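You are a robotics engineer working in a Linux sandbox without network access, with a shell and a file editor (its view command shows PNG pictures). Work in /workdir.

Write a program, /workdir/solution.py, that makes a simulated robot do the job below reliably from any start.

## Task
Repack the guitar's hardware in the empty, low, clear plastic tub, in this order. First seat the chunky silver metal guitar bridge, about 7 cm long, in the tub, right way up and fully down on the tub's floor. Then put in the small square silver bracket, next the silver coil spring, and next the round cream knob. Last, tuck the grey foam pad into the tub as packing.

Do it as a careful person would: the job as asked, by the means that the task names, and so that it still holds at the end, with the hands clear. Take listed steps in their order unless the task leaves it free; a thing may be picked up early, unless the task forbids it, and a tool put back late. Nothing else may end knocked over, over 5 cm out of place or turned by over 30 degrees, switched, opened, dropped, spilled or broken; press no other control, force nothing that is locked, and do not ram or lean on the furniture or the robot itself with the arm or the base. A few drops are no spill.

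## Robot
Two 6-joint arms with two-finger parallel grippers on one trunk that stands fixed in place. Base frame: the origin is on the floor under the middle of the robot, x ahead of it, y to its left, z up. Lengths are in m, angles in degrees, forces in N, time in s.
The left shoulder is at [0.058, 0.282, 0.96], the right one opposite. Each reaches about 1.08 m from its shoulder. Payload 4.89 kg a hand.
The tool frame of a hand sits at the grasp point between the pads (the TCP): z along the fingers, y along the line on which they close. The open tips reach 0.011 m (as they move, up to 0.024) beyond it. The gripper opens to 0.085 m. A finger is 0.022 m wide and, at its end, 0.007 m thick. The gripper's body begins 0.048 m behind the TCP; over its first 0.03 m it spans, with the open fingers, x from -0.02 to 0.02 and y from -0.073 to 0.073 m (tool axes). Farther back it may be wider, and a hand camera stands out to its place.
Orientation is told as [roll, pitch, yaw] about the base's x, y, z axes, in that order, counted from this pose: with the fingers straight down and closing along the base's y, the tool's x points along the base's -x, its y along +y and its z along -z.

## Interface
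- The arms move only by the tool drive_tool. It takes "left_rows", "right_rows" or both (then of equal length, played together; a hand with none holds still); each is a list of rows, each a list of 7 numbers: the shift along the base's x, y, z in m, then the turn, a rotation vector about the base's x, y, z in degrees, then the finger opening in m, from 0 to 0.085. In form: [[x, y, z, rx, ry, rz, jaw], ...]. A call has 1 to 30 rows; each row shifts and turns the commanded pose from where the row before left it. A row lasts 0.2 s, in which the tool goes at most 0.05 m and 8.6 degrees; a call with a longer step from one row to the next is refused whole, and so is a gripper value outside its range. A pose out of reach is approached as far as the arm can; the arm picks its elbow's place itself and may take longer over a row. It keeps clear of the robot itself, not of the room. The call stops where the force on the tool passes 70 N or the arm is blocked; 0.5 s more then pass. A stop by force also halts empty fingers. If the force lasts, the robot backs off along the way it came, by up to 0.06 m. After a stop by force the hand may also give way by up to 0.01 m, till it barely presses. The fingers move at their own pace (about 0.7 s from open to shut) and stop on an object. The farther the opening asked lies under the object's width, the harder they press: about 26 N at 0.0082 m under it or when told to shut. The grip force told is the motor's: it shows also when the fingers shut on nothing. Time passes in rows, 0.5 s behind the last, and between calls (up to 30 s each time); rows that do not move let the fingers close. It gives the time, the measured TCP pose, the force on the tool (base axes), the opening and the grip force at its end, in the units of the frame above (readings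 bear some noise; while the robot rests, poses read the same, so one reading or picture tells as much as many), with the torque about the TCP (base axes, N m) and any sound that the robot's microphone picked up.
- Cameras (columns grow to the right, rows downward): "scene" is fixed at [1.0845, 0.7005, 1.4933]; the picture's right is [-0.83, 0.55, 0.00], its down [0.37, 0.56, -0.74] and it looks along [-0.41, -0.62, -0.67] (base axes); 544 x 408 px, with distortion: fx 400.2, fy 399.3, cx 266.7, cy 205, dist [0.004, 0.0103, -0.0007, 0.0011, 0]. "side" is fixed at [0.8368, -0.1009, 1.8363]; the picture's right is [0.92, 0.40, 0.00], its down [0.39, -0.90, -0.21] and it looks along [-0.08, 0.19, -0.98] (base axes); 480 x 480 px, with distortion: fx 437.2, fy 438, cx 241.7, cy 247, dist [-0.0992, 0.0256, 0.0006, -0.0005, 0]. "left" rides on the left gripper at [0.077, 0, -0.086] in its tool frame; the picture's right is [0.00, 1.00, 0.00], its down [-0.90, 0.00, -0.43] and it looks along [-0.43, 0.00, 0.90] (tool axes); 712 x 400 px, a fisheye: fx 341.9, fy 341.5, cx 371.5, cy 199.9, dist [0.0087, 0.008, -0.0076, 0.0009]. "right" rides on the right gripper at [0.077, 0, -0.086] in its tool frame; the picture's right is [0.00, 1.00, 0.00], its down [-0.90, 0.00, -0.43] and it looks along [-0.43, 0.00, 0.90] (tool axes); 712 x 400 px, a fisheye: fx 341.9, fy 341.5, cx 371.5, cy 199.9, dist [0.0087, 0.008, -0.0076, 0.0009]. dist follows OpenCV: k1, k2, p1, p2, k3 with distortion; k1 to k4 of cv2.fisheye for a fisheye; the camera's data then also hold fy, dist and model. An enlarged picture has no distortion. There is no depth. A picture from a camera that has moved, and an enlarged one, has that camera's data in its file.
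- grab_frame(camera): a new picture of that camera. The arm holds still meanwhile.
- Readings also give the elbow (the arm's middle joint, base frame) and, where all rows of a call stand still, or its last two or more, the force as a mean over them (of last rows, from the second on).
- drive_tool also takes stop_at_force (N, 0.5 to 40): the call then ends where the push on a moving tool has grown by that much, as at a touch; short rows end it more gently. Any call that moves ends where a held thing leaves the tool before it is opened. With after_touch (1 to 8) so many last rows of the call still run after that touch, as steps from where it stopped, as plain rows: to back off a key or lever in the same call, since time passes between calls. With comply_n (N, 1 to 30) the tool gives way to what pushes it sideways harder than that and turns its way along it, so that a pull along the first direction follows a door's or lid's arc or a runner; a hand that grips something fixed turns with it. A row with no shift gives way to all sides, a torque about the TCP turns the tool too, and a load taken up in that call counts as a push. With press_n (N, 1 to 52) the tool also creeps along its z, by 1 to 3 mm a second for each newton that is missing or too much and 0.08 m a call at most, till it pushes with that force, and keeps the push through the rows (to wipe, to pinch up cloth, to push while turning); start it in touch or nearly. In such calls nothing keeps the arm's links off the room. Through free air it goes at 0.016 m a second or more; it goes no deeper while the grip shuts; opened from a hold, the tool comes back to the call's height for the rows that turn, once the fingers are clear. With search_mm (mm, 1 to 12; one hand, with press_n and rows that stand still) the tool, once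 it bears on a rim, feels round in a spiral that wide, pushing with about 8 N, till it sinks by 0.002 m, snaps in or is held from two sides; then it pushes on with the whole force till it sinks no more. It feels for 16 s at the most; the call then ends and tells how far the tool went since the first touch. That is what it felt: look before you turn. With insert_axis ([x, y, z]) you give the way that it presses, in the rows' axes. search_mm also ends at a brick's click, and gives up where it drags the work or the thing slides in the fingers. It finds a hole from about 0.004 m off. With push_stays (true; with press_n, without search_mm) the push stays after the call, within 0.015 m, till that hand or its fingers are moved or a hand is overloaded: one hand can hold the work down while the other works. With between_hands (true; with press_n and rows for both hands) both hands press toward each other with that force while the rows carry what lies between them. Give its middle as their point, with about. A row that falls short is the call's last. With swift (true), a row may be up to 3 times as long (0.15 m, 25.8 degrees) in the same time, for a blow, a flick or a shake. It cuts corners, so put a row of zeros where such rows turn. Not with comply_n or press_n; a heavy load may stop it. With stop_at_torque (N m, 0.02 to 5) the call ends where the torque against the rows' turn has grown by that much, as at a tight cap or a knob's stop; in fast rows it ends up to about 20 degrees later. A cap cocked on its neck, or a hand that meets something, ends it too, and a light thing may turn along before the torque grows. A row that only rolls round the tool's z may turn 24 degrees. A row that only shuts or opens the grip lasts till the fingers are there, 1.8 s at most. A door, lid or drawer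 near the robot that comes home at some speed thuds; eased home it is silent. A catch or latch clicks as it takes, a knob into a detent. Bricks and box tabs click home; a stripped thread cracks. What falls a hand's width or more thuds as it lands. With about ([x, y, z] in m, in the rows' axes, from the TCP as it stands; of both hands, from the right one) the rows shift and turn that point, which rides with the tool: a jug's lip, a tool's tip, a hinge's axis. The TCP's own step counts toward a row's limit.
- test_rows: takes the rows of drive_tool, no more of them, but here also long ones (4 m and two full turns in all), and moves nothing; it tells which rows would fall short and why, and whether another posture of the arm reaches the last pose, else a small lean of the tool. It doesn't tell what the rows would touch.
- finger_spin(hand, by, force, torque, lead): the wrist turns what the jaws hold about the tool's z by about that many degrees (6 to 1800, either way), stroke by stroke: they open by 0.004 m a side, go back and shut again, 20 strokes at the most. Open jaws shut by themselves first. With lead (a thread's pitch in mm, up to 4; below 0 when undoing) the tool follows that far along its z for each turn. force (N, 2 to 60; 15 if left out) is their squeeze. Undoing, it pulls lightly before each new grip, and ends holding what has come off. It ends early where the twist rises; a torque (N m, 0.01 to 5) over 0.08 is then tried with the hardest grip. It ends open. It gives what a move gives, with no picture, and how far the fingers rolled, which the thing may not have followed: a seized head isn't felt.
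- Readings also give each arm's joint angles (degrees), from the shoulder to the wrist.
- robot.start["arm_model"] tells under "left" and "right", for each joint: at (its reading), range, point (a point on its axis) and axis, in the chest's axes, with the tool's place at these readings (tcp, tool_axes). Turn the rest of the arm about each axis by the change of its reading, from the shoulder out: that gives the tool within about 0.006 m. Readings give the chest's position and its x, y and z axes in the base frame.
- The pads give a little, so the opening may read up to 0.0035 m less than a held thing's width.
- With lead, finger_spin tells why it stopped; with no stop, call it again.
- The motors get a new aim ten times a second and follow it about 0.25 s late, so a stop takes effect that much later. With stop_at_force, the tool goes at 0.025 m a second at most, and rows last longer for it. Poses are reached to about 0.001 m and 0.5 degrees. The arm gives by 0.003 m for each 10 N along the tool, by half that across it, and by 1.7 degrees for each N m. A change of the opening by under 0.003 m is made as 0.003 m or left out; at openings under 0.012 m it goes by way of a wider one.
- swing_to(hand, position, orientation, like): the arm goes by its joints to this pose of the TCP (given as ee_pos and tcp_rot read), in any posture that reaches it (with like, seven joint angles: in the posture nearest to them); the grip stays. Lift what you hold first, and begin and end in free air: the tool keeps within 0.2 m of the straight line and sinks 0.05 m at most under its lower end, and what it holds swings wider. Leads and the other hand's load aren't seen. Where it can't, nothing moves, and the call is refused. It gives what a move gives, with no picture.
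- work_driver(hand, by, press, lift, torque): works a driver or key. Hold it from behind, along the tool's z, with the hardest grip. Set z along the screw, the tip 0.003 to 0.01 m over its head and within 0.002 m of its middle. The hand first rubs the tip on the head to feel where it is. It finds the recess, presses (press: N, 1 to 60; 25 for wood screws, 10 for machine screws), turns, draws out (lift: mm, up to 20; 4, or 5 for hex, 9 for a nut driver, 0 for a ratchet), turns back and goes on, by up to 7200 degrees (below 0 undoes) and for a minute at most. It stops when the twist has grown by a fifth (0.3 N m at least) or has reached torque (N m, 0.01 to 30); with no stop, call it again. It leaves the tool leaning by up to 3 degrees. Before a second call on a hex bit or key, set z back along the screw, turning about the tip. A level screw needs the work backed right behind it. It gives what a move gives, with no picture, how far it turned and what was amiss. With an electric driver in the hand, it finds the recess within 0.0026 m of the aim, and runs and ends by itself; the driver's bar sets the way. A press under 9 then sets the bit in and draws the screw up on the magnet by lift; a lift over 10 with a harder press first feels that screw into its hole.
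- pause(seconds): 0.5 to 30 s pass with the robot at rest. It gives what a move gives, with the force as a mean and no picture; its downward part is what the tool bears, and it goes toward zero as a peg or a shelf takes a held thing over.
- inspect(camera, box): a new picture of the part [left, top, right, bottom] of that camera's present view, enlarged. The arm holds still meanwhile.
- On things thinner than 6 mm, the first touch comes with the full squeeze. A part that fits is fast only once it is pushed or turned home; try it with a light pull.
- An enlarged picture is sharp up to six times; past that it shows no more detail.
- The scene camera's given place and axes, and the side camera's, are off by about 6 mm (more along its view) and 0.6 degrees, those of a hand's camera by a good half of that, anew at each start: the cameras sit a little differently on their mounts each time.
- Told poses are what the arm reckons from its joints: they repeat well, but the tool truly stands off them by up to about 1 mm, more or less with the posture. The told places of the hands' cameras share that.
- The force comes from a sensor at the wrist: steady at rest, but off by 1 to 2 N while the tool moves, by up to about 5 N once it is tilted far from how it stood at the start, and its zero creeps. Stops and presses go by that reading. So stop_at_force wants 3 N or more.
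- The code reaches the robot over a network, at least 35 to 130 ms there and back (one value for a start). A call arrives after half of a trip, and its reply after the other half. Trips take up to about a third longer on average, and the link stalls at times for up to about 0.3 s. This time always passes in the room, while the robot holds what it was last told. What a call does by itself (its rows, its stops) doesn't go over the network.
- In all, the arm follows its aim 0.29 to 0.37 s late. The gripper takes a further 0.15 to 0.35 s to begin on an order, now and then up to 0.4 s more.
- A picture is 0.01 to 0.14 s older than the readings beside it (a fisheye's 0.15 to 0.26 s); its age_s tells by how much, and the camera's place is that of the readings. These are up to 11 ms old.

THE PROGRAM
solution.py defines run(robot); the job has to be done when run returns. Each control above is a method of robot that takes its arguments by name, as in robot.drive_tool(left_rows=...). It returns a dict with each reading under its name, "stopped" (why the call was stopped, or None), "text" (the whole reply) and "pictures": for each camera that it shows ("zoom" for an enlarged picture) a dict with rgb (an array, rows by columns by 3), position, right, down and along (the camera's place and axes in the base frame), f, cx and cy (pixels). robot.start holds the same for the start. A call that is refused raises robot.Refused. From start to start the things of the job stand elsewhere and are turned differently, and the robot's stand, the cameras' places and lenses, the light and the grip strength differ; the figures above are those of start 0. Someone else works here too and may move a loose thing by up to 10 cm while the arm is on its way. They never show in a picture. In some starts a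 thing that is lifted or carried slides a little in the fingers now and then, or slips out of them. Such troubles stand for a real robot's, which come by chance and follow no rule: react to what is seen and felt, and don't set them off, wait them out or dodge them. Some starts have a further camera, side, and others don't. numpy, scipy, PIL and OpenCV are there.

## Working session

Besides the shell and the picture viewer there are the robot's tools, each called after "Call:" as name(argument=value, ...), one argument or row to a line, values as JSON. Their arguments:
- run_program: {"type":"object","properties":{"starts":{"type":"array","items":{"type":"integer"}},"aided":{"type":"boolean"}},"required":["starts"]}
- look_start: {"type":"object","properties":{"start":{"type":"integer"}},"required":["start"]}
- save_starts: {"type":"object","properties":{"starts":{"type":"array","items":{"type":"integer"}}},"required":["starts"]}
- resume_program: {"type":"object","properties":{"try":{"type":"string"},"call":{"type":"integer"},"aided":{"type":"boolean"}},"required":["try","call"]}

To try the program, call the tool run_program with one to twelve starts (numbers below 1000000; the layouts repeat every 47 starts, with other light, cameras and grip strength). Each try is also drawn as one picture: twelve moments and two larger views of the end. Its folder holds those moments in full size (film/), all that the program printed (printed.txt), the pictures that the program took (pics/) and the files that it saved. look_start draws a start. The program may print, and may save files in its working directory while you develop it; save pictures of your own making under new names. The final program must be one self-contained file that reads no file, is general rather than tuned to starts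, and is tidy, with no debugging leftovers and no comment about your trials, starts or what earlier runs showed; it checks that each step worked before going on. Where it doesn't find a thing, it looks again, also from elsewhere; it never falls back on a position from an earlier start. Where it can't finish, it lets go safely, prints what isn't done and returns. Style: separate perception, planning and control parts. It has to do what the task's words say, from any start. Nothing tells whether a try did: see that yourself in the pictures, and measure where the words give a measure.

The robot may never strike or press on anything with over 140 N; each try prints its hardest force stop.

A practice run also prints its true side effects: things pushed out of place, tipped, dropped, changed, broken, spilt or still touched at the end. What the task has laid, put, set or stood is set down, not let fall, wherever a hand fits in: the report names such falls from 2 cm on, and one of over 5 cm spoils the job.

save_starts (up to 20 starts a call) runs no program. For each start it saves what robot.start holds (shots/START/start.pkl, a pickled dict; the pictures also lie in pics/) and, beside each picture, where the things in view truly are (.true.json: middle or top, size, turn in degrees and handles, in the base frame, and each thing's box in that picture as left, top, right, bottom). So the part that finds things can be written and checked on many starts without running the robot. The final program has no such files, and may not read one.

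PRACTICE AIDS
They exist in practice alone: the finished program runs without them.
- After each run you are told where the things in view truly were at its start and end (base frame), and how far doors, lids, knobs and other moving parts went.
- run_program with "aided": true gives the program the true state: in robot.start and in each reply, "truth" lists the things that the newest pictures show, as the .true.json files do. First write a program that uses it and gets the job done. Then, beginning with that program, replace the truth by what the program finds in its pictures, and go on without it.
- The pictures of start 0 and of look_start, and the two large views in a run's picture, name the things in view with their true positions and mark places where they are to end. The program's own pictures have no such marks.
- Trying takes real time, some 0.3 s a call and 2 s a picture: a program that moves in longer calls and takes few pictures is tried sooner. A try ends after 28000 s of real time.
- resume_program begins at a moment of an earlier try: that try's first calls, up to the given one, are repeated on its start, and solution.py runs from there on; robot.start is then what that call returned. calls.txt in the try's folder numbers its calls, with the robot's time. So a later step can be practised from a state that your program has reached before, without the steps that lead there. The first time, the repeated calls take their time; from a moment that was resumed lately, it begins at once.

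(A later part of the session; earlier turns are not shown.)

Call:
run_program(
  starts=[127,128,129,130,131,132,133,134,135,136,137,138],
  aided=true,
)

```text
start 127: the program ran to its end; ended at 243 s after 104 calls; force stops 0; side effects: none; picture: runs/020_start127/film.png
truly, at the start (base frame, m): guitar bridge middle [0.813, -0.365, 0.811], turned -99.0 degrees; clear hardware tub top [0.814, -0.173, 0.803], turned 11.0 degrees; jack bracket middle [0.831, -0.293, 0.802], turned 70.0 degrees; clear hardware tub middle [0.814, -0.173, 0.824], turned 7.0 degrees; tremolo spring middle [0.947, -0.362, 0.804], turned 163.0 degrees; control knob middle [0.914, 0.07, 0.806], turned 4.0 degrees; grey foam cleaning pad middle [0.853, 0.116, 0.814]
truly, at the end (base frame, m): guitar bridge middle [0.816, -0.172, 0.815], turned -172.0 degrees; clear hardware tub top [0.814, -0.173, 0.803], turned 12.0 degrees; jack bracket middle [0.786, -0.173, 0.818], turned 7.0 degrees; clear hardware tub middle [0.814, -0.173, 0.824], turned 8.0 degrees; tremolo spring middle [0.813, -0.148, 0.808], turned 7.0 degrees; control knob middle [0.781, -0.173, 0.825], turned 26.0 degrees; grey foam cleaning pad middle [0.826, -0.165, 0.832]; nine volt battery middle [0.865, -0.536, 0.808], turned -90.0 degrees
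truly, parts that move: ink pad lid turns from 0 (shut) to 115 (open) degrees: -0 at the start, -0 to -0 on the way, -0 at the end; third tuning peg turns from 0 (shut) to 360 (open) degrees: 0 at the start, 0 to 0 on the way, 0 at the end; second tuning peg turns from 0 (shut) to 360 (open) degrees: 0 at the start, 0 to 0 on the way, 0 at the end; first tuning peg turns from 0 (shut) to 360 (open) degrees: 0 at the start, 0 to 0 on the way, 0 at the end; sixth tuning peg turns from 0 (shut) to 360 (open) degrees: -0 at the start, -0 to -0 on the way, -0 at the end; fifth tuning peg turns from 0 (shut) to 360 (open) degrees: -0 at the start, -0 to -0 on the way, -0 at the end; fourth tuning peg turns from 0 (shut) to 360 (open) degrees: -0 at the start, -0 to -0 on the way, -0 at the end
All five things are in tub. real 492 sim 243

start 128: the program ran to its end; ended at 203 s after 95 calls; force stops 0; side effects: none; picture: runs/020_start128/film.png
truly, at the start (base frame, m): guitar bridge middle [0.793, -0.171, 0.811], turned -88.0 degrees; clear hardware tub top [1.024, -0.08, 0.803], turned 101.0 degrees; jack bracket middle [0.818, -0.252, 0.802], turned 174.0 degrees; clear hardware tub middle [1.024, -0.08, 0.824], turned 97.0 degrees; tremolo spring middle [0.965, -0.26, 0.804], turned -112.0 degrees; control knob middle [0.818, 0.143, 0.806], turned -66.0 degrees; grey foam cleaning pad middle [1.03, 0.151, 0.814]
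truly, at the end (base frame, m): guitar bridge middle [1.021, -0.075, 0.815], turned -107.0 degrees; clear hardware tub top [1.024, -0.077, 0.803], turned 101.0 degrees; jack bracket middle [1.011, -0.092, 0.819], turned 177.0 degrees; clear hardware tub middle [1.024, -0.077, 0.824], turned 97.0 degrees; tremolo spring middle [1.028, -0.089, 0.824], turned -107.0 degrees; control knob middle [0.958, -0.063, 0.81], turned 52.0 degrees; grey foam cleaning pad middle [1.03, 0.151, 0.814]
truly, parts that move: control plate tone knob turns from 0 (shut) to 300 (open) degrees: 0 at the start, 0 to 0 on the way, 0 at the end; control plate volume knob turns from 0 (shut) to 300 (open) degrees: 0 at the start, 0 to 0 on the way, 0 at the end; ink pad lid turns from 0 (shut) to 115 (open) degrees: -0 at the start, -0 to -0 on the way, -0 at the end; third tuning peg turns from 0 (shut) to 360 (open) degrees: 0 at the start, 0 to 0 on the way, 0 at the end; second tuning peg turns from 0 (shut) to 360 (open) degrees: 0 at the start, 0 to 0 on the way, 0 at the end; first tuning peg turns from 0 (shut) to 360 (open) degrees: 0 at the start, 0 to 0 on the way, 0 at the end; sixth string post turns from 0 (shut) to 360 (open) degrees: -0 at the start, -0 to -0 on the way, -0 at the end; sixth tuning peg turns from 0 (shut) to 360 (open) degrees: -0 at the start, -0 to -0 on the way, -0 at the end
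knob: knob slipped out | Stopped, as knob is nowhere to be seen. Not packed real 380 sim 203

start 129: the program ran to its end; ended at 326 s after 146 calls; force stops 0; side effects: none; picture: runs/020_start129/film.png
truly, at the start (base frame, m): guitar bridge middle [0.784, -0.217, 0.811], turned 124.0 degrees; clear hardware tub top [0.967, -0.131, 0.803], turned -45.0 degrees; jack bracket middle [0.94, -0.032, 0.802], turned -139.0 degrees; clear hardware tub middle [0.967, -0.131, 0.824], turned -49.0 degrees; tremolo spring middle [0.858, -0.005, 0.804], turned -18.0 degrees; control knob middle [0.888, 0.238, 0.806], turned 141.0 degrees; grey foam cleaning pad middle [0.864, 0.312, 0.814]
truly, at the end (base frame, m): guitar bridge middle [0.968, -0.131, 0.815], turned 155.0 degrees; clear hardware tub top [0.967, -0.131, 0.803], turned -45.0 degrees; jack bracket middle [0.972, -0.141, 0.823], turned 65.0 degrees; clear hardware tub middle [0.967, -0.131, 0.824], turned -49.0 degrees; tremolo spring middle [0.958, -0.146, 0.808], turned -25.0 degrees; control knob middle [0.995, -0.141, 0.823], turned 49.0 degrees; grey foam cleaning pad middle [0.956, -0.125, 0.836]; nine volt battery middle [0.865, -0.366, 0.808], turned -90.0 degrees
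truly, parts that move: ink pad lid turns from 0 (shut) to 115 (open) degrees: -0 at the start, -0 to -0 on the way, -0 at the end; control plate tone knob turns from 0 (shut) to 300 (open) degrees: 0 at the start, 0 to 0 on the way, 0 at the end; control plate volume knob turns from 0 (shut) to 300 (open) degrees: 0 at the start, 0 to 0 on the way, 0 at the end; third tuning peg turns from 0 (shut) to 360 (open) degrees: 0 at the start, 0 to 0 on the way, 0 at the end; third string post turns from 0 (shut) to 360 (open) degrees: 0 at the start, 0 to 0 on the way, 0 at the end; second tuning peg turns from 0 (shut) to 360 (open) degrees: 0 at the start, 0 to 0 on the way, 0 at the end; first tuning peg turns from 0 (shut) to 360 (open) degrees: 0 at the start, 0 to 0 on the way, 0 at the end; second string post turns from 0 (shut) to 360 (open) degrees: 0 at the start, 0 to 0 on the way, 0 at the end
bracket: this grip no longer suits tub | All five things are in tub. real 634 sim 326

start 130: the program ran to its end; ended at 276 s after 119 calls; force stops 0; side effects: none; picture: runs/020_start130/film.png
truly, at the start (base frame, m): guitar bridge middle [0.761, -0.089, 0.811], turned 126.0 degrees; clear hardware tub top [0.948, 0.036, 0.803], turned -136.0 degrees; jack bracket middle [0.898, -0.084, 0.802], turned -145.0 degrees; clear hardware tub middle [0.948, 0.036, 0.824], turned -140.0 degrees; tremolo spring middle [0.909, 0.382, 0.804], turned -43.0 degrees; control knob middle [0.81, 0.325, 0.806], turned -9.0 degrees; grey foam cleaning pad middle [0.702, 0.11, 0.814]; nine volt battery middle [0.815, -0.237, 0.808], turned -90.0 degrees
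truly, at the end (base frame, m): guitar bridge middle [0.948, 0.032, 0.815], turned -137.0 degrees; clear hardware tub top [0.948, 0.035, 0.803], turned -136.0 degrees; jack bracket middle [0.921, 0.02, 0.818], turned -140.0 degrees; clear hardware tub middle [0.948, 0.035, 0.824], turned -140.0 degrees; tremolo spring middle [0.93, 0.055, 0.808], turned -140.0 degrees; control knob middle [0.923, 0.016, 0.826], turned 35.0 degrees; grey foam cleaning pad middle [0.955, 0.046, 0.832]; nine volt battery middle [0.815, -0.237, 0.808], turned -90.0 degrees
truly, parts that move: third tuning peg turns from 0 (shut) to 360 (open) degrees: 0 at the start, 0 to 0 on the way, 0 at the end; second tuning peg turns from 0 (shut) to 360 (open) degrees: 0 at the start, 0 to 0 on the way, 0 at the end; first tuning peg turns from 0 (shut) to 360 (open) degrees: 0 at the start, 0 to 0 on the way, 0 at the end; sixth tuning peg turns from 0 (shut) to 360 (open) degrees: -0 at the start, -0 to -0 on the way, -0 at the end; third string post turns from 0 (shut) to 360 (open) degrees: 0 at the start, 0 to 0 on the way, 0 at the end; sixth string post turns from 0 (shut) to 360 (open) degrees: -0 at the start, -0 to -0 on the way, -0 at the end; fifth string post turns from 0 (shut) to 360 (open) degrees: -0 at the start, -0 to -0 on the way, -0 at the end; second string post turns from 0 (shut) to 360 (open) degrees: 0 at the start, 0 to 0 on the way, 0 at the end
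bridge: bridge lies elsewhere than planned | bridge: bridge slipped out | All five things are in tub. real 552 sim 276

start 131: the program ran to its end; ended at 229 s after 103 calls; force stops 0; side effects: none; picture: runs/020_start131/film.png
truly, at the start (base frame, m): guitar bridge middle [0.96, -0.237, 0.811], turned 48.0 degrees; clear hardware tub top [0.836, -0.133, 0.803], turned -122.0 degrees; jack bracket middle [0.752, -0.203, 0.802], turned 54.0 degrees; clear hardware tub middle [0.836, -0.133, 0.824], turned -126.0 degrees; tremolo spring middle [0.998, -0.142, 0.804], turned -59.0 degrees; control knob middle [0.793, 0.041, 0.806], turned -105.0 degrees; grey foam cleaning pad middle [0.834, 0.308, 0.814]; nine volt battery middle [0.865, -0.407, 0.808], turned -90.0 degrees
truly, at the end (base frame, m): guitar bridge middle [0.833, -0.131, 0.815], turned 57.0 degrees; clear hardware tub top [0.836, -0.133, 0.803], turned -122.0 degrees; jack bracket middle [0.852, -0.109, 0.818], turned 56.0 degrees; clear hardware tub middle [0.836, -0.133, 0.824], turned -126.0 degrees; tremolo spring middle [0.853, -0.146, 0.808], turned 54.0 degrees; control knob middle [0.855, -0.107, 0.825], turned -82.0 degrees; grey foam cleaning pad middle [0.834, -0.149, 0.832]; nine volt battery middle [0.865, -0.407, 0.808], turned -90.0 degrees
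truly, parts that move: ink pad lid turns from 0 (shut) to 115 (open) degrees: -0 at the start, -0 to -0 on the way, -0 at the end; control plate volume knob turns from 0 (shut) to 300 (open) degrees: 0 at the start, 0 to 0 on the way, 0 at the end; control plate tone knob turns from 0 (shut) to 300 (open) degrees: 0 at the start, 0 to 0 on the way, 0 at the end; third tuning peg turns from 0 (shut) to 360 (open) degrees: 0 at the start, 0 to 0 on the way, 0 at the end; second tuning peg turns from 0 (shut) to 360 (open) degrees: 0 at the start, 0 to 0 on the way, 0 at the end; first tuning peg turns from 0 (shut) to 360 (open) degrees: 0 at the start, 0 to 0 on the way, 0 at the end; sixth tuning peg turns from 0 (shut) to 360 (open) degrees: -0 at the start, -0 to -0 on the way, -0 at the end; fifth tuning peg turns from 0 (shut) to 360 (open) degrees: -0 at the start, -0 to -0 on the way, -0 at the end
All five things are in tub. real 472 sim 229

start 132: the program ran to its end; ended at 485 s after 240 calls; force stops 0; side effects: none; picture: runs/020_start132/film.png
truly, at the start (base frame, m): guitar bridge middle [1.011, -0.174, 0.811], turned 91.0 degrees; clear hardware tub top [0.954, 0.011, 0.803], turned 158.0 degrees; jack bracket middle [0.858, -0.022, 0.802], turned 78.0 degrees; clear hardware tub middle [0.954, 0.011, 0.824], turned 154.0 degrees; tremolo spring middle [0.819, -0.1, 0.804], turned -94.0 degrees; control knob middle [0.824, 0.079, 0.806], turned 112.0 degrees; grey foam cleaning pad middle [0.812, 0.197, 0.814]
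truly, at the end (base frame, m): guitar bridge middle [0.952, 0.01, 0.815], turned 156.0 degrees; clear hardware tub top [0.954, 0.011, 0.803], turned 158.0 degrees; jack bracket middle [0.928, 0.023, 0.819], turned 66.0 degrees; clear hardware tub middle [0.954, 0.011, 0.824], turned 154.0 degrees; tremolo spring middle [0.819, -0.1, 0.804], turned -94.0 degrees; control knob middle [0.824, 0.079, 0.806], turned 112.0 degrees; grey foam cleaning pad middle [0.812, 0.197, 0.814]
truly, parts that move: control plate tone knob turns from 0 (shut) to 300 (open) degrees: 0 at the start, 0 to 0 on the way, 0 at the end; third tuning peg turns from 0 (shut) to 360 (open) degrees: 0 at the start, 0 to 0 on the way, 0 at the end; second tuning peg turns from 0 (shut) to 360 (open) degrees: 0 at the start, 0 to 0 on the way, 0 at the end; first tuning peg turns from 0 (shut) to 360 (open) degrees: 0 at the start, 0 to 0 on the way, 0 at the end; fifth string post turns from 0 (shut) to 360 (open) degrees: -0 at the start, -0 to -0 on the way, -0 at the end; sixth tuning peg turns from 0 (shut) to 360 (open) degrees: -0 at the start, -0 to -0 on the way, -0 at the end; fifth tuning peg turns from 0 (shut) to 360 (open) degrees: -0 at the start, -0 to -0 on the way, -0 at the end; third string post turns from 0 (shut) to 360 (open) degrees: 0 at the start, 0 to 0 on the way, 0 at the end
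spring: spring lies elsewhere than planned | spring: fingers met something over spring x23 | Stopped, as spring did not go in after many tries. real 709 sim 485

start 133: the program ran to its end; ended at 225 s after 101 calls; force stops 0; side effects: none; picture: runs/020_start133/film.png
truly, at the start (base frame, m): guitar bridge middle [0.792, -0.382, 0.811], turned -106.0 degrees; clear hardware tub top [0.926, -0.336, 0.803], turned 52.0 degrees; jack bracket middle [0.791, -0.487, 0.802], turned 153.0 degrees; clear hardware tub middle [0.926, -0.336, 0.824], turned 48.0 degrees; tremolo spring middle [0.969, -0.193, 0.804], turned -153.0 degrees; control knob middle [0.831, 0.024, 0.806], turned -159.0 degrees; grey foam cleaning pad middle [0.795, -0.056, 0.814]; nine volt battery middle [0.865, -0.525, 0.808], turned -90.0 degrees
truly, at the end (base frame, m): guitar bridge middle [0.93, -0.34, 0.815], turned -131.0 degrees; clear hardware tub top [0.926, -0.336, 0.803], turned 52.0 degrees; jack bracket middle [0.909, -0.358, 0.818], turned -132.0 degrees; clear hardware tub middle [0.926, -0.336, 0.824], turned 48.0 degrees; tremolo spring middle [0.934, -0.33, 0.821], turned -133.0 degrees; control knob middle [0.905, -0.36, 0.825], turned -129.0 degrees; grey foam cleaning pad middle [0.922, -0.316, 0.831]; nine volt battery middle [0.865, -0.525, 0.808], turned -90.0 degrees
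truly, parts that move: ink pad lid turns from 0 (shut) to 115 (open) degrees: -0 at the start, -0 to -0 on the way, -0 at the end; control plate volume knob turns from 0 (shut) to 300 (open) degrees: 0 at the start, 0 to 0 on the way, 0 at the end; control plate tone knob turns from 0 (shut) to 300 (open) degrees: 0 at the start, 0 to 0 on the way, 0 at the end; third tuning peg turns from 0 (shut) to 360 (open) degrees: 0 at the start, 0 to 0 on the way, 0 at the end; second tuning peg turns from 0 (shut) to 360 (open) degrees: 0 at the start, 0 to 0 on the way, 0 at the end; first tuning peg turns from 0 (shut) to 360 (open) degrees: 0 at the start, 0 to 0 on the way, 0 at the end
All five things are in tub. real 456 sim 225

start 134: the program ran to its end; ended at 253 s after 102 calls; force stops 0; side effects: none; picture: runs/020_start134/film.png
truly, at the start (base frame, m): guitar bridge middle [0.968, -0.081, 0.811], turned 167.0 degrees; clear hardware tub top [0.995, 0.047, 0.803], turned -176.0 degrees; jack bracket middle [0.903, -0.299, 0.802], turned -132.0 degrees; clear hardware tub middle [0.995, 0.047, 0.824], turned -180.0 degrees; tremolo spring middle [0.972, 0.31, 0.804], turned -75.0 degrees; control knob middle [0.829, 0.313, 0.806], turned -8.0 degrees; grey foam cleaning pad middle [0.803, 0.093, 0.814]
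truly, at the end (base frame, m): guitar bridge middle [0.995, 0.046, 0.815], turned -173.0 degrees; clear hardware tub top [0.995, 0.047, 0.803], turned -176.0 degrees; jack bracket middle [0.967, 0.049, 0.818], turned -168.0 degrees; clear hardware tub middle [0.995, 0.047, 0.824], turned -180.0 degrees; tremolo spring middle [0.978, 0.033, 0.821], turned 7.0 degrees; control knob middle [0.963, 0.047, 0.825], turned -2.0 degrees; grey foam cleaning pad middle [1.006, 0.06, 0.832]
truly, parts that move: control plate volume knob turns from 0 (shut) to 300 (open) degrees: 0 at the start, 0 to 0 on the way, 0 at the end; control plate tone knob turns from 0 (shut) to 300 (open) degrees: 0 at the start, 0 to 0 on the way, 0 at the end; third tuning peg turns from 0 (shut) to 360 (open) degrees: 0 at the start, 0 to 0 on the way, 0 at the end; second tuning peg turns from 0 (shut) to 360 (open) degrees: 0 at the start, 0 to 0 on the way, 0 at the end; sixth tuning peg turns from 0 (shut) to 360 (open) degrees: -0 at the start, -0 to -0 on the way, -0 at the end; ink pad lid turns from 0 (shut) to 115 (open) degrees: -0 at the start, -0 to -0 on the way, -0 at the end; third string post turns from 0 (shut) to 360 (open) degrees: 0 at the start, 0 to 0 on the way, 0 at the end; first tuning peg turns from 0 (shut) to 360 (open) degrees: 0 at the start, 0 to 0 on the way, 0 at the end
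All five things are in tub. real 516 sim 253

start 135: the program ran to its end; ended at 222 s after 103 calls; force stops 0; side effects: none; picture: runs/020_start135/film.png
truly, at the start (base frame, m): guitar bridge middle [0.893, -0.134, 0.811], turned -35.0 degrees; clear hardware tub top [0.95, 0.007, 0.803], turned 44.0 degrees; jack bracket middle [0.905, 0.103, 0.802], turned 145.0 degrees; clear hardware tub middle [0.95, 0.007, 0.824], turned 40.0 degrees; tremolo spring middle [0.852, 0.014, 0.804], turned -128.0 degrees; control knob middle [0.927, 0.223, 0.806], turned 43.0 degrees; grey foam cleaning pad middle [0.803, 0.383, 0.814]; nine volt battery middle [0.815, -0.17, 0.808], turned -90.0 degrees
truly, at the end (base frame, m): guitar bridge middle [0.951, 0.006, 0.815], turned 40.0 degrees; clear hardware tub top [0.95, 0.007, 0.803], turned 45.0 degrees; jack bracket middle [0.944, -0.001, 0.819], turned 131.0 degrees; clear hardware tub middle [0.95, 0.007, 0.824], turned 41.0 degrees; tremolo spring middle [0.936, 0.024, 0.808], turned -134.0 degrees; control knob middle [0.926, -0.016, 0.823], turned 60.0 degrees; grey foam cleaning pad middle [0.966, 0.008, 0.834]
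truly, parts that move: control plate tone knob turns from 0 (shut) to 300 (open) degrees: 0 at the start, 0 to 0 on the way, 0 at the end; control plate volume knob turns from 0 (shut) to 300 (open) degrees: 0 at the start, 0 to 0 on the way, 0 at the end; third tuning peg turns from 0 (shut) to 360 (open) degrees: 0 at the start, 0 to 0 on the way, 0 at the end; second tuning peg turns from 0 (shut) to 360 (open) degrees: 0 at the start, 0 to 0 on the way, 0 at the end; first tuning peg turns from 0 (shut) to 360 (open) degrees: 0 at the start, 0 to 0 on the way, 0 at the end; sixth tuning peg turns from 0 (shut) to 360 (open) degrees: -0 at the start, -0 to -0 on the way, -0 at the end; fifth tuning peg turns from 0 (shut) to 360 (open) degrees: -0 at the start, -0 to -0 on the way, -0 at the end; fourth tuning peg turns from 0 (shut) to 360 (open) degrees: -0 at the start, -0 to -0 on the way, -0 at the end
All five things are in tub. real 453 sim 222

start 136: the program ran to its end; ended at 365 s after 146 calls; force stops 0; side effects: none; picture: runs/020_start136/film.png
truly, at the start (base frame, m): guitar bridge middle [0.788, -0.152, 0.811], turned 87.0 degrees; clear hardware tub top [0.822, 0.04, 0.803], turned 97.0 degrees; jack bracket middle [0.749, 0.049, 0.802], turned 108.0 degrees; clear hardware tub middle [0.822, 0.04, 0.824], turned 93.0 degrees; tremolo spring middle [0.864, 0.193, 0.804], turned 142.0 degrees; control knob middle [0.868, -0.134, 0.806], turned 98.0 degrees; grey foam cleaning pad middle [0.954, 0.399, 0.814]
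truly, at the end (base frame, m): guitar bridge middle [0.821, 0.041, 0.815], turned 99.0 degrees; clear hardware tub top [0.824, 0.039, 0.803], turned 98.0 degrees; jack bracket middle [0.82, 0.071, 0.819], turned 4.0 degrees; clear hardware tub middle [0.824, 0.039, 0.824], turned 94.0 degrees; tremolo spring middle [0.795, 0.038, 0.808], turned 95.0 degrees; control knob middle [0.817, 0.072, 0.827], turned 156.0 degrees; grey foam cleaning pad middle [0.832, 0.03, 0.832]
truly, parts that move: third tuning peg turns from 0 (shut) to 360 (open) degrees: 0 at the start, 0 to 0 on the way, 0 at the end; second tuning peg turns from 0 (shut) to 360 (open) degrees: 0 at the start, 0 to 0 on the way, 0 at the end; first tuning peg turns from 0 (shut) to 360 (open) degrees: 0 at the start, 0 to 0 on the way, 0 at the end; sixth tuning peg turns from 0 (shut) to 360 (open) degrees: -0 at the start, -0 to -0 on the way, -0 at the end; fifth tuning peg turns from 0 (shut) to 360 (open) degrees: -0 at the start, -0 to -0 on the way, -0 at the end; fourth tuning peg turns from 0 (shut) to 360 (open) degrees: -0 at the start, -0 to -0 on the way, -0 at the end; control plate tone knob turns from 0 (shut) to 300 (open) degrees: 0 at the start, 0 to 0 on the way, 0 at the end; third string post turns from 0 (shut) to 360 (open) degrees: 0 at the start, 0 to 0 on the way, 0 at the end
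bridge: bridge slipped out | All five things are in tub. real 638 sim 365

start 137: the program ran to its end; ended at 271 s after 124 calls; force stops 0; side effects: none; picture: runs/020_start137/film.png
truly, at the start (base frame, m): guitar bridge middle [0.992, -0.329, 0.811], turned 25.0 degrees; clear hardware tub top [0.999, -0.214, 0.803], turned -18.0 degrees; jack bracket middle [0.829, -0.192, 0.802], turned -161.0 degrees; clear hardware tub middle [0.999, -0.214, 0.824], turned -22.0 degrees; tremolo spring middle [0.947, 0.06, 0.804], turned 6.0 degrees; control knob middle [0.858, 0.015, 0.806], turned -166.0 degrees; grey foam cleaning pad middle [0.843, 0.255, 0.814]
truly, at the end (base frame, m): guitar bridge middle [1.001, -0.211, 0.815], turned -25.0 degrees; clear hardware tub top [0.999, -0.214, 0.803], turned -18.0 degrees; jack bracket middle [0.972, -0.207, 0.818], turned 157.0 degrees; clear hardware tub middle [0.999, -0.214, 0.824], turned -22.0 degrees; tremolo spring middle [1.004, -0.22, 0.821], turned -22.0 degrees; control knob middle [0.972, -0.206, 0.826], turned 156.0 degrees; grey foam cleaning pad middle [1.012, -0.223, 0.839]
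truly, parts that move: ink pad lid turns from 0 (shut) to 115 (open) degrees: -0 at the start, -0 to -0 on the way, -0 at the end; control plate volume knob turns from 0 (shut) to 300 (open) degrees: 0 at the start, 0 to 0 on the way, 0 at the end; control plate tone knob turns from 0 (shut) to 300 (open) degrees: 0 at the start, 0 to 0 on the way, 0 at the end; third tuning peg turns from 0 (shut) to 360 (open) degrees: 0 at the start, 0 to 0 on the way, 0 at the end; second tuning peg turns from 0 (shut) to 360 (open) degrees: 0 at the start, 0 to 0 on the way, 0 at the end; first tuning peg turns from 0 (shut) to 360 (open) degrees: 0 at the start, 0 to 0 on the way, 0 at the end; sixth tuning peg turns from 0 (shut) to 360 (open) degrees: -0 at the start, -0 to -0 on the way, -0 at the end; fifth tuning peg turns from 0 (shut) to 360 (open) degrees: -0 at the start, -0 to -0 on the way, -0 at the end
bridge: bridge slipped out | bracket: bracket slipped out | All five things are in tub. real 509 sim 271

start 138: the program ran to its end; ended at 265 s after 124 calls; force stops 0; side effects: none; picture: runs/020_start138/film.png
truly, at the start (base frame, m): guitar bridge middle [0.76, -0.266, 0.811], turned -48.0 degrees; clear hardware tub top [0.826, -0.005, 0.803], turned 37.0 degrees; jack bracket middle [0.726, -0.059, 0.802], turned 71.0 degrees; clear hardware tub middle [0.826, -0.005, 0.824], turned 33.0 degrees; tremolo spring middle [0.841, 0.208, 0.804], turned -109.0 degrees; control knob middle [0.696, -0.104, 0.806], turned 31.0 degrees; grey foam cleaning pad middle [0.708, 0.107, 0.814]
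truly, at the end (base frame, m): guitar bridge middle [0.825, -0.005, 0.815], turned 31.0 degrees; clear hardware tub top [0.826, -0.005, 0.803], turned 38.0 degrees; jack bracket middle [0.802, -0.022, 0.818], turned 32.0 degrees; clear hardware tub middle [0.826, -0.005, 0.824], turned 34.0 degrees; tremolo spring middle [0.811, 0.018, 0.808], turned -145.0 degrees; control knob middle [0.803, -0.026, 0.826], turned 51.0 degrees; grey foam cleaning pad middle [0.84, -0.004, 0.832]
truly, parts that move: third tuning peg turns from 0 (shut) to 360 (open) degrees: 0 at the start, 0 to 0 on the way, 0 at the end; third string post turns from 0 (shut) to 360 (open) degrees: 0 at the start, 0 to 0 on the way, 0 at the end; second tuning peg turns from 0 (shut) to 360 (open) degrees: 0 at the start, 0 to 0 on the way, 0 at the end; first tuning peg turns from 0 (shut) to 360 (open) degrees: 0 at the start, 0 to 0 on the way, 0 at the end; sixth tuning peg turns from 0 (shut) to 360 (open) degrees: -0 at the start, -0 to -0 on the way, -0 at the end
bridge: bridge slipped out | All five things are in tub. real 518 sim 265
```

```bash
cd /workdir; grep -vE "^      #[0-9]* t[0-9]* ([lr] |inspect|grab)" runs/020_start132/trace.txt | cut -c1-170 | head -90
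```

```text
  _search -> tub[955.3  17.6 800. ] y-25 t0.0 s0.89 [err [1.3 6.6 0. ] yaw 0.5 @1]
  _search -> bridge[1012.4 -164.4  800. ] y91 t0.0 s0.97 [err [ 1.4  9.6 -0.2] yaw 0.4 @2]
  _search -> knob[826.5  84.7 800. ] y0 t0.0 s0.96 [err [2.5 5.7 0.1] yaw 68.0 @3]
  _search -> bracket[860.6 -15.1 800. ] y79 t0.0 s0.98 [err [ 2.6  6.9 -0.1] yaw 0.7 @4]
  _search -> pad[814.  201.2 800. ] y-73 t0.0 s0.96 [err [2.  4.2 0. ] yaw -72.9 @5]
  _search -> spring[1089.  -607.7  800. ] y-89 t0.0 s0.73 [err [ 270.  -507.7    0. ] yaw 4.8 @6]
  survey -> 
    tub[955.3  10.4 800. ] y-25 t0.0 s0.89 [err [ 1.3 -0.6  0. ] yaw 0.5 @6]
    bridge[1012.4 -171.6  800. ] y91 t0.0 s0.97 [err [ 1.4  2.4 -0.2] yaw 0.4 @6]
    bracket[860.6 -22.3 800. ] y79 t0.0 s0.98 [err [ 2.6 -0.3 -0.1] yaw 0.7 @6]
    spring[1089.  -614.8  800. ] y-89 t0.0 s0.73 [err [ 270.  -514.8    0. ] yaw 4.8 @6]
    knob[826.5  77.5 800. ] y0 t0.0 s0.96 [err [ 2.5 -1.5  0.1] yaw 68.0 @6]
    pad[814. 194. 800.] y-73 t0.0 s0.96 [err [ 2. -3.  0.] yaw -72.9 @6]
pack(bridge)
relay(left)
take(Pick(right bridge[1012.4 -171.6  800. ] y91 t0.0 s0.97 [err [ 1.4  2.4 -0.2] yaw 0.4 @7] w72 lean30 c7))
  look_closely -> (bridge[1010.5 -173.5  800. ] y91 t0.0 s0.92 [err [-0.5  0.5 -0.2] yaw -0.4 @10], .)
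  lower -> 0.0001
  close_on -> True
set_down(right, Drop(at [900. 135. 800.] y150 fall0 c15), 0.0080)
  lower -> -0.0001
  close_on -> False
  let_go -> True
account_for(right)
examine(right, bridge[900. 135. 800.] y150 t0.0 s0.00 [err [ 0.  -1.  -0.2] yaw -1.0 @21])
  look_closely -> (bridge[899.2 136.6 800. ] y150 t0.0 s0.94 [err [-0.8  0.6 -0.2] yaw -0.8 @22], .)
pack(bridge)
take(Pick(left bridge[899.2 136.6 800. ] y150 t0.0 s0.94 [err [-0.8  0.6 -0.2] yaw -0.8 @22] w34 lean20 c2))
  look_closely -> (bridge[900.  135.9 800. ] y151 t0.0 s0.97 [err [-0.  -0.1 -0.2] yaw 0.1 @25], .)
  lower -> -0.0002
  close_on -> True
put_in(left, Drop(at [955.  10. 803.] y155 fall0 c3))
  look_closely -> (tub[953.1  11.1 800. ] y-25 t0.0 s0.86 [err [-0.9  0.1  0. ] yaw 0.6 @32], .)
set_down(left, Drop(at [953.  11. 803.] y155 fall0 c3), 0.0050)
  lower -> 0.0005
  close_on -> False
  let_go -> True
account_for(left)
examine(left, bridge[953.1  11.1 803. ] y155 t0.0 s0.00 [err [ 0.1  1.1 -1.2] yaw 0.6 @39])
  look_closely -> (tub[953.   11.1 800. ] y-25 t0.0 s0.94 [err [-1.   0.1  0. ] yaw 0.6 @40], .)
  bridge_in_tub -> bridge[952.5  10.1 805.5] y155 t1.1 s0.92 [err [-0.3  0.2  1.2] yaw 0.5 @40]
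note_packed(bridge[952.5  10.1 805.5] y155 t1.1 s0.92 [err [-0.3  0.2  1.2] yaw 0.5 @40])
pack(bracket)
take(Pick(left bracket[860.6 -22.3 800. ] y-101 t0.0 s0.98 [err [ 2.6 -0.3 -0.1] yaw 0.7 @40] w24 lean15 c3))
  look_closely -> (bracket[858.4 -22.3 800. ] y-101 t0.0 s0.94 [err [ 0.4 -0.3 -0.1] yaw 0.6 @42], .)
  lower -> 0.0006
  close_on -> True
put_in(left, Drop(at [929.  24. 816.] y-115 fall7 c3))
  look_closely -> (tub[952.9  11.7 800. ] y-25 t0.0 s0.85 [err [-1.1  0.7  0. ] yaw 0.7 @50], .)
set_down(left, Drop(at [929.  24. 816.] y-115 fall7 c3), 0.0050)
  lower -> 0.0012
  close_on -> False
  let_go -> True
account_for(left)
examine(left, bracket[928.9  24.1 816.5] y-115 t0.0 s0.00 [err [ 0.9  1.1 -0.6] yaw -1.3 @55])
  look_closely -> (tub[952.9  11.5 800. ] y-25 t0.0 s0.94 [err [-1.1  0.5  0. ] yaw 0.6 @56], .)
  look_closely -> (None, None)
note_packed(bracket[928.9  24.1 816.5] y-115 t0.0 s0.00 [err [ 0.9  1.1 -0.6] yaw -1.3 @59])
pack(spring)
take(Pick(right spring[1089.  -614.8  800. ] y-89 t0.0 s0.73 [err [ 270.  -514.8    0. ] yaw 4.8 @59] w40 lean40 c10))
  look_closely -> (spring[1103.3 -608.7  800. ] y-89 t0.0 s0.63 [err [ 284.3 -508.7    0. ] yaw 4.5 @62], .)
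spring: the spring lies elsewhere than planned
pack(spring)
take(Pick(right spring[1103.3 -608.7  800. ] y-89 t0.0 s0.63 [err [ 284.3 -508.7    0. ] yaw 4.5 @62] w40 lean45 c14))
  look_closely -> (spring[1103.  -608.9  800. ] y-90 t0.0 s0.64 [err [ 284.  -508.9    0. ] yaw 4.4 @64], .)
  lower -> 0.0156
spring: the fingers met something over the spring
pack(spring)
take(Pick(right spring[1103.  -608.9  800. ] y-90 t0.0 s0.64 [err [ 284.  -508.9    0. ] yaw 4.4 @67] w40 lean45 c20))
  look_closely -> (spring[1103.4 -609.4  800. ] y-90 t0.0 s0.62 [err [ 284.4 -509.4    0. ] yaw 4.0 @70], .)
  lower -> 0.0156
spring: the fingers met something over the spring
pack(spring)
relay(right)
take(Pick(right spring[1103.4 -609.4  800. ] y-90 t0.0 s0.62 [err [ 284.4 -509.4    0. ] yaw 4.0 @74] w40 lean45 c26))
  look_closely -> (spring[1102.7 -619.5  800. ] y-91 t0.0 s0.64 [err [ 283.7 -519.5    0. ] yaw 3.3 @77], .)
  lower -> 0.0156
spring: the fingers met something over the spring
pack(spring)
relay(right)
take(Pick(right spring[1102.7 -619.5  800. ] y-91 t0.0 s0.64 [err [ 283.7 -519.5    0. ] yaw 3.3 @82] w40 lean45 c32))
  look_closely -> (spring[1103.7 -607.7  800. ] y-90 t0.0 s0.63 [err [ 284.7 -507.7    0. ] yaw 4.3 @85], .)
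  lower -> 0.0154
spring: the fingers met something over the spring
pack(spring)
relay(right)
take(Pick(right spring[1103.7 -607.7  800. ] y-90 t0.0 s0.63 [err [ 284.7 -507.7    0. ] yaw 4.3 @90] w40 lean45 c38))
  look_closely -> (spring[1103.7 -609.5  800. ] y-90 t0.0 s0.62 [err [ 284.7 -509.5    0. ] yaw 4.2 @93], .)
  lower -> 0.0155
spring: the fingers met something over the spring
```

```bash
cd /workdir; cat runs/020_start128/trace.txt | cut -c1-190 | tail -75; cat dev/spy.py; cat dev/runlog.py
```

```text
      #53 t123 inspect {'camera': 'right', 'box': [227, 17, 588, 379]}
  look_closely -> (tub[1022.8  -78.   800. ] y-84 t0.0 s0.83 [err [-1.2 -1.   0. ] yaw -0.6 @53], .)
set_down(right, Drop(at [1024.  -89.  816.] y72 fall9 c21), 0.0050)
      #54 t126 r 6r d[ 0 -2  0] j0 -> [1014.5  -88.1  885.2] w8.3 g22.6 f[-0.2, -0.2, 0.1]  
      #55 t128 r 11r d[  0  -1 -35] j0 F4 -> [1014.8  -89.2  850. ] w8.3 g22.7 f[-0.9, -0.1, 0.4]  
  lower -> -0.0004
      #56 t130 r 3r d[0 0 0] j13 -> [1014.8  -89.2  850. ] w13.1 g0.0 f[-0.8, 0.0, 0.9]  
      #57 t132 r 7r d[ 0  0 46] j13 -> [1014.7  -89.   895.5] w13.1 g0.1 f[-0.7, -0.4, 0.0]  
      #58 t134 r 3r d[0 0 0] j0 -> [1014.7  -89.   895.5] w0.0 g17.1 f[-0.5, 0.0, 0.3]  
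  close_on -> False
  let_go -> True
account_for(right)
      #59 t136 r 3r d[0 0 0] j85 -> [1014.7  -89.   895.5] w85.1 g0.0 f[-0.4, 0.0, 0.4]  
examine(right, spring[1024.1  -89.3  816.5] y72 t0.0 s0.00 [err [-3.9 -0.3 -3.5] yaw -0.9 @59])
      #60 t136 inspect {'camera': 'right', 'box': [241, 10, 588, 357]}
  look_closely -> (tub[1022.5  -78.1  800. ] y-84 t0.0 s0.87 [err [-1.5 -1.1  0. ] yaw -0.6 @60], .)
      #61 t136 inspect {'camera': 'right', 'box': [322, 43, 518, 240]}
      #62 t136 grab_frame {'camera': 'right'}
      #63 t136 inspect {'camera': 'right', 'box': [217, 94, 362, 239]}
  look_closely -> (None, None)
note_packed(spring[1024.1  -89.3  816.5] y72 t0.0 s0.00 [err [-3.9 -0.3 -3.5] yaw -0.9 @63])
pack(knob)
take(Pick(right knob[816.8 134.3 800. ] y30 t0.0 s0.96 [err [-1.2 -8.7  0.1] yaw -84.0 @63] w24 lean30 c3))
      #64 t142 r 16r d[-204  220  -14] j85 -> [811.3 130.7 881.7] w85.1 g0.1 f[-0.6, -0.2, 0.3]  
      #65 t142 inspect {'camera': 'right', 'box': [271, 50, 453, 232]}
  look_closely -> (knob[816.9 142.9 800. ] y30 t0.0 s0.95 [err [-1.1 -0.1  0.1] yaw -84.0 @65], .)
      #66 t144 r 3r d[0 0 0] j38 -> [811.3 130.6 881.7] w38.1 g0.0 f[-0.5, 0.1, 0.3]  
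      #67 t145 r 4r d[0 9 0] j38 -> [811.  139.5 881.2] w38.1 g0.0 f[-0.7, -0.3, -0.3]  
      #68 t149 r 15r d[  0   0 -52] j38 F4 -> [810.5 139.8 829.3] w38.1 g0.0 f[-0.4, -0.2, 0.5]  
  lower -> -0.0001
      #69 t150 r 3r d[0 0 0] j12 -> [810.4 139.8 829.4] w23.7 g22.8 f[-0.6, -0.4, 0.4]  
  close_on -> True
      #70 t153 r 8r d[ 0  0 56] j12 -> [810.4 139.7 885.4] w23.7 g22.7 f[-0.5, -0.6, -0.2]  
put_in(right, Drop(at [1009.  -99.  816.] y42 fall14 c10))
      #71 t154 r 16r d[ 194 -244    0] j12 -> [894.   34.5 884.9] w12.0 g0.1 f[-0.9, 0.6, 0.4] stopped in row 6 (right hand): the held thing left the tool; the commanded pose is now the meas
      #72 t156 r 2r d[0 0 0] j12 -> [894.9  33.4 885. ] w12.0 g0.1 f[-0.8, 0.2, 0.4]  
knob: the knob slipped out
      #73 t157 r 4r d[0 0 8] j12 -> [894.1  34.1 892.4] w12.0 g0.1 f[-0.9, 0.4, 0.0]  
account_for(right)
      #74 t159 r 3r d[0 0 0] j85 -> [894.1  34.1 892.5] w85.1 g0.1 f[-0.8, 0.1, 0.0]  
examine(right, knob[900.4  37.2 855.6] y35 t0.2 s0.00 [err [-57.6 100.2  51.7] yaw -17.2 @74])
      #75 t159 inspect {'camera': 'right', 'box': [273, 39, 447, 212]}
      #76 t159 grab_frame {'camera': 'right'}
      #77 t159 inspect {'camera': 'right', 'box': [75, 59, 216, 199]}
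  look_closely -> (None, None)
pack(knob)
search(knob)
      #78 t165 r 26r d[-394 -454  128] j85 -> [ 499.6 -418.9 1020.9] w85.1 g0.0 f[0.7, 0.3, -0.3]  
      #79 t171 l 24r d[ 401 -383 -130] j85 -> [900.6  36.8 890.1] w85.1 g0.2 f[0.6, 0.2, 0.0]  
examine(left, knob[900.4  37.2 855.6] y35 t0.2 s0.00 [err [-57.6 100.2  51.7] yaw -17.2 @79])
      #80 t171 inspect {'camera': 'left', 'box': [283, 107, 437, 260]}
      #81 t171 grab_frame {'camera': 'left'}
      #82 t171 inspect {'camera': 'left', 'box': [349, 195, 480, 326]}
  look_closely -> (None, None)
      #83 t177 l 24r d[-401  383  130] j85 -> [ 500.2  420.4 1019.5] w85.1 g0.0 f[0.6, -0.6, 0.7]  
      #84 t177 grab_frame {'camera': 'side'}
  _search -> None
      #85 t177 grab_frame {'camera': 'scene'}
  _search -> None
      #86 t182 l 20r d[ 320 -300  -20] j85 -> [819.7 120.3 999.6] w85.1 g0.0 f[0.3, 0.0, 0.9]  
      #87 t182 grab_frame {'camera': 'left'}
  _search -> None
      #88 t186 l 15r d[  0 300   0] j85 -> [819.5 420.6 999.5] w85.1 g0.0 f[0.3, -1.0, 0.0]  
      #89 t186 grab_frame {'camera': 'left'}
  _search -> None
      #90 t190 l 16r d[-320   -1   20] j85 -> [ 500.5  419.2 1020.8] w85.1 g0.1 f[1.1, 0.2, 0.5]  
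      #91 t195 r 20r d[320 299 -21] j85 -> [ 820.2 -120.7  999.5] w85.1 g0.1 f[0.2, 0.0, -0.1]  
      #92 t195 grab_frame {'camera': 'right'}
  _search -> None
      #93 t199 r 15r d[   0 -299    0] j85 -> [ 820.9 -420.1  999.3] w85.1 g0.2 f[0.3, 0.1, 0.0]  
      #94 t199 grab_frame {'camera': 'right'}
  _search -> None
Stopped, as the knob is nowhere to be seen. Not packed: knob, pad.
withdraw()
      #95 t203 r 16r d[-321    0   21] j85 -> [ 499.  -419.4 1020.5] w85.1 g0.0 f[0.5, -0.2, 0.3]  


import pickle, contextlib, time, traceback
_NAMES={'clear hardware tub':'tub','guitar bridge':'bridge','jack bracket':'bracket','tremolo spring':'spring','control knob':'knob','grey foam cleaning pad':'pad'}
class _Spy:
    def __init__(s,r):
        s.r,s.start,s.Refused,s.n,s.log,s.T,s.t=r,r.start,r.Refused,0,[],{},0; s.note(r.start); _Spy.me=s; s.log.append(dict(n=0,name='start',kw={},rep={k:v for k,v in r.start.items() if k!='pictures'}))
    def note(s,rep):
        s.t=rep.get('time',s.t)
        for t in rep.get('truth',[]):
            n=_NAMES.get(t['name'])
            if n and 'centre' in t: s.T[n]={**t,'n':s.n}
    def __getattr__(s,name):
        def call(**kw):
            s.n+=1; rep=getattr(s.r,name)(**kw); s.note(rep)
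            s.log.append(dict(n=s.n,name=name,kw=kw,rep={k:v for k,v in rep.items() if k not in('pictures',)}))
            if name=='drive_tool':
                h='left' if 'left_rows' in kw else 'right'; R=np.array(kw[h+'_rows'])
                snd=[l for l in rep['text'].split('\n') if 'sound' in l.lower() or 'thud' in l.lower()]
                print(f"      #{s.n} t{s.t:.0f} {h[0]} {len(R)}r d{np.round(R[:,:3].sum(0)*1e3).astype(int)} j{R[-1,6]*1e3:.0f}{' F%g'%kw['stop_at_force'] if 'stop_at_force' in kw else ''} -> {np.round(np.array(rep[h+'_ee_pos'])*1e3,1)} w{rep[h+'_grip_width']*1e3:.1f} g{rep[h+'_finger_force']} f{rep[h+'_contact_force']} {rep['stopped'] or ''} {snd or ''}")
            else: print(f"      #{s.n} t{s.t:.0f} {name} {kw}")
            return rep
        return call
def _s(o):
    if isinstance(o,Thing):
        t=_Spy.me.T.get(o.name); e=''
        if t: e=f" [err {np.round((o.middle-t['centre'])*1e3,1)} yaw {(yaw_of(o.pose)-t.get('yaw',0)+90)%180-90:.1f} @{t['n']}]"
        return f"{o.name}{np.round(o.place*1e3,1)} y{yaw_of(o.pose):.0f}{' ROLL%d'%o.roll if o.roll else ''} t{tilt_of(o.pose):.1f} s{o.score:.2f}{e}"
    if isinstance(o,Pick): return f"Pick({o.hand} {_s(o.thing)} w{o.grip.width*1e3:.0f} lean{180-tilt_of(o.tool):.0f} c{o.cost:.0f})"
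    if isinstance(o,Drop): return f"Drop(at {np.round(o.rest[:3,3]*1e3)} y{yaw_of(o.rest):.0f} fall{o.fall*1e3:.0f} c{o.cost:.0f})"
    if isinstance(o,Arm): return o.hand
    if isinstance(o,tuple): return '('+', '.join(map(_s,o))+')'
    if isinstance(o,dict): return '\n    '+'\n    '.join(map(_s,o.values()))
    if isinstance(o,(str,bool,np.bool_)) or o is None: return str(o)
    if isinstance(o,float): return f'{o:.4f}'
    return '.'
def _trace(cls,name,before=True,after=False):
    f=cls[name] if isinstance(cls,dict) else getattr(cls,name)
    def g(*a,**k):
        args=', '.join(x for x in map(_s,a) if x!='.')
        if before: print(f"{name}({args})")
        r=f(*a,**k)
        if after: print(f"  {name} -> {_s(r)}")
        return r
    if isinstance(cls,dict): cls[name]=g
    else: setattr(cls,name,g)
for _n in ('search','account_for','take','set_down','relay','put_aside','put_in','pack','note_packed','withdraw','tuck','make_room','shove_tub','examine'):
    if hasattr(Job,_n): _trace(Job,_n)
for _n in ('survey','look_closely','_search'): _trace(Eyes,_n,False,True)
for _n in ('lower','close_on','let_go','press'): _trace(Arm,_n,False,True)
for _n in ('bridge_in_tub',): _trace(globals(),_n,False,True)
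_run = run
def run(robot):
    t=time.time(); spy=_Spy(robot)
    with open('trace.txt','w') as f, contextlib.redirect_stdout(f):
        try: _run(spy)
        except Exception: print(traceback.format_exc()); print('CRASH')
    pickle.dump(spy.log,open('log.pkl','wb'))
    L=open('trace.txt').read().split('\n')
    import collections; print(' | '.join(f'{k} x{c}' if c>1 else k for k,c in collections.Counter(l.replace('the ','')[:50] for l in L if l.split(':')[0] in ORDER or l.startswith(('All','Stopped','CRASH'))).items()),f'real {time.time()-t:.0f} sim {spy.t:.0f}')
from vw import *
import functools,sys
class Run:
    def __init__(s,name):
        s.dir=glob.glob(f'/workdir/runs/*{name}')[-1] if not name[0].isdigit() or '_' in name else sorted(glob.glob(f'/workdir/runs/*_start{name}'))[-1]
        s.log=pickle.load(open(s.dir+'/log.pkl','rb')); s.startno=int(s.dir.split('start')[-1])
        files=sorted(f for f in glob.glob(s.dir+'/pics/*.png') if not os.path.basename(f).startswith('000'))
        s.file=dict(zip([e['n'] for e in s.log if e['name'] in('inspect','grab_frame')],files)); s.by={e['n']:e for e in s.log}
    def pic(s,n):
        f=s.dir+f'/pics/000_{n}.png' if isinstance(n,str) else s.file[n]
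        return {**json.load(open(f[:-3]+'json')),'rgb':cv2.imread(f)[...,::-1].copy()}
    def cam(s,n): return n if isinstance(n,str) else s.by[n]['kw']['camera']
    def reading(s,n):
        return next((e['rep'] for e in s.log[::-1] if e['n']<=n and 'left_ee_pos' in e['rep']),None) or s.log[0].get('start')
    @functools.cache
    def mount(s,h):
        st=s.log[0]['rep'] if s.log[0]['n']==0 else start(s.startno)
        return calibrate_mount(s.pic(h),tool_in(st,h),st[h+'_grip_width']) if h in SIDE else np.eye(4)
    def view(s,n):
        c=s.cam(n); v=View.of(s.pic(n),s.mount(c))
        if c in SIDE and not isinstance(n,str):
            r=s.reading(n); hide_gripper(v,tool_in(r,c),r[c+'_grip_width'])
        return v
    def truth(s,n): return {NAMES[t['name']]:t for t in s.by[n]['rep'].get('truth',[]) if t['name'] in NAMES and 'centre' in t}
np.set_printoptions(precision=2,suppress=True,linewidth=170)
if __name__=='__main__':
    R=Run(sys.argv[1]); ns=[int(a) if a.isdigit() else a for a in sys.argv[2:]] or list(R.file)
    c=2 if len(ns)<=4 else 3 if len(ns)<=6 else 4 if len(ns)<=12 else 6
    sheet([R.pic(n)['rgb'][...,::-1].copy() for n in ns],'/workdir/view/a.png',c,1500//c if c>2 else 620,None,[f'#{n} {R.cam(n)}' for n in ns])
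```

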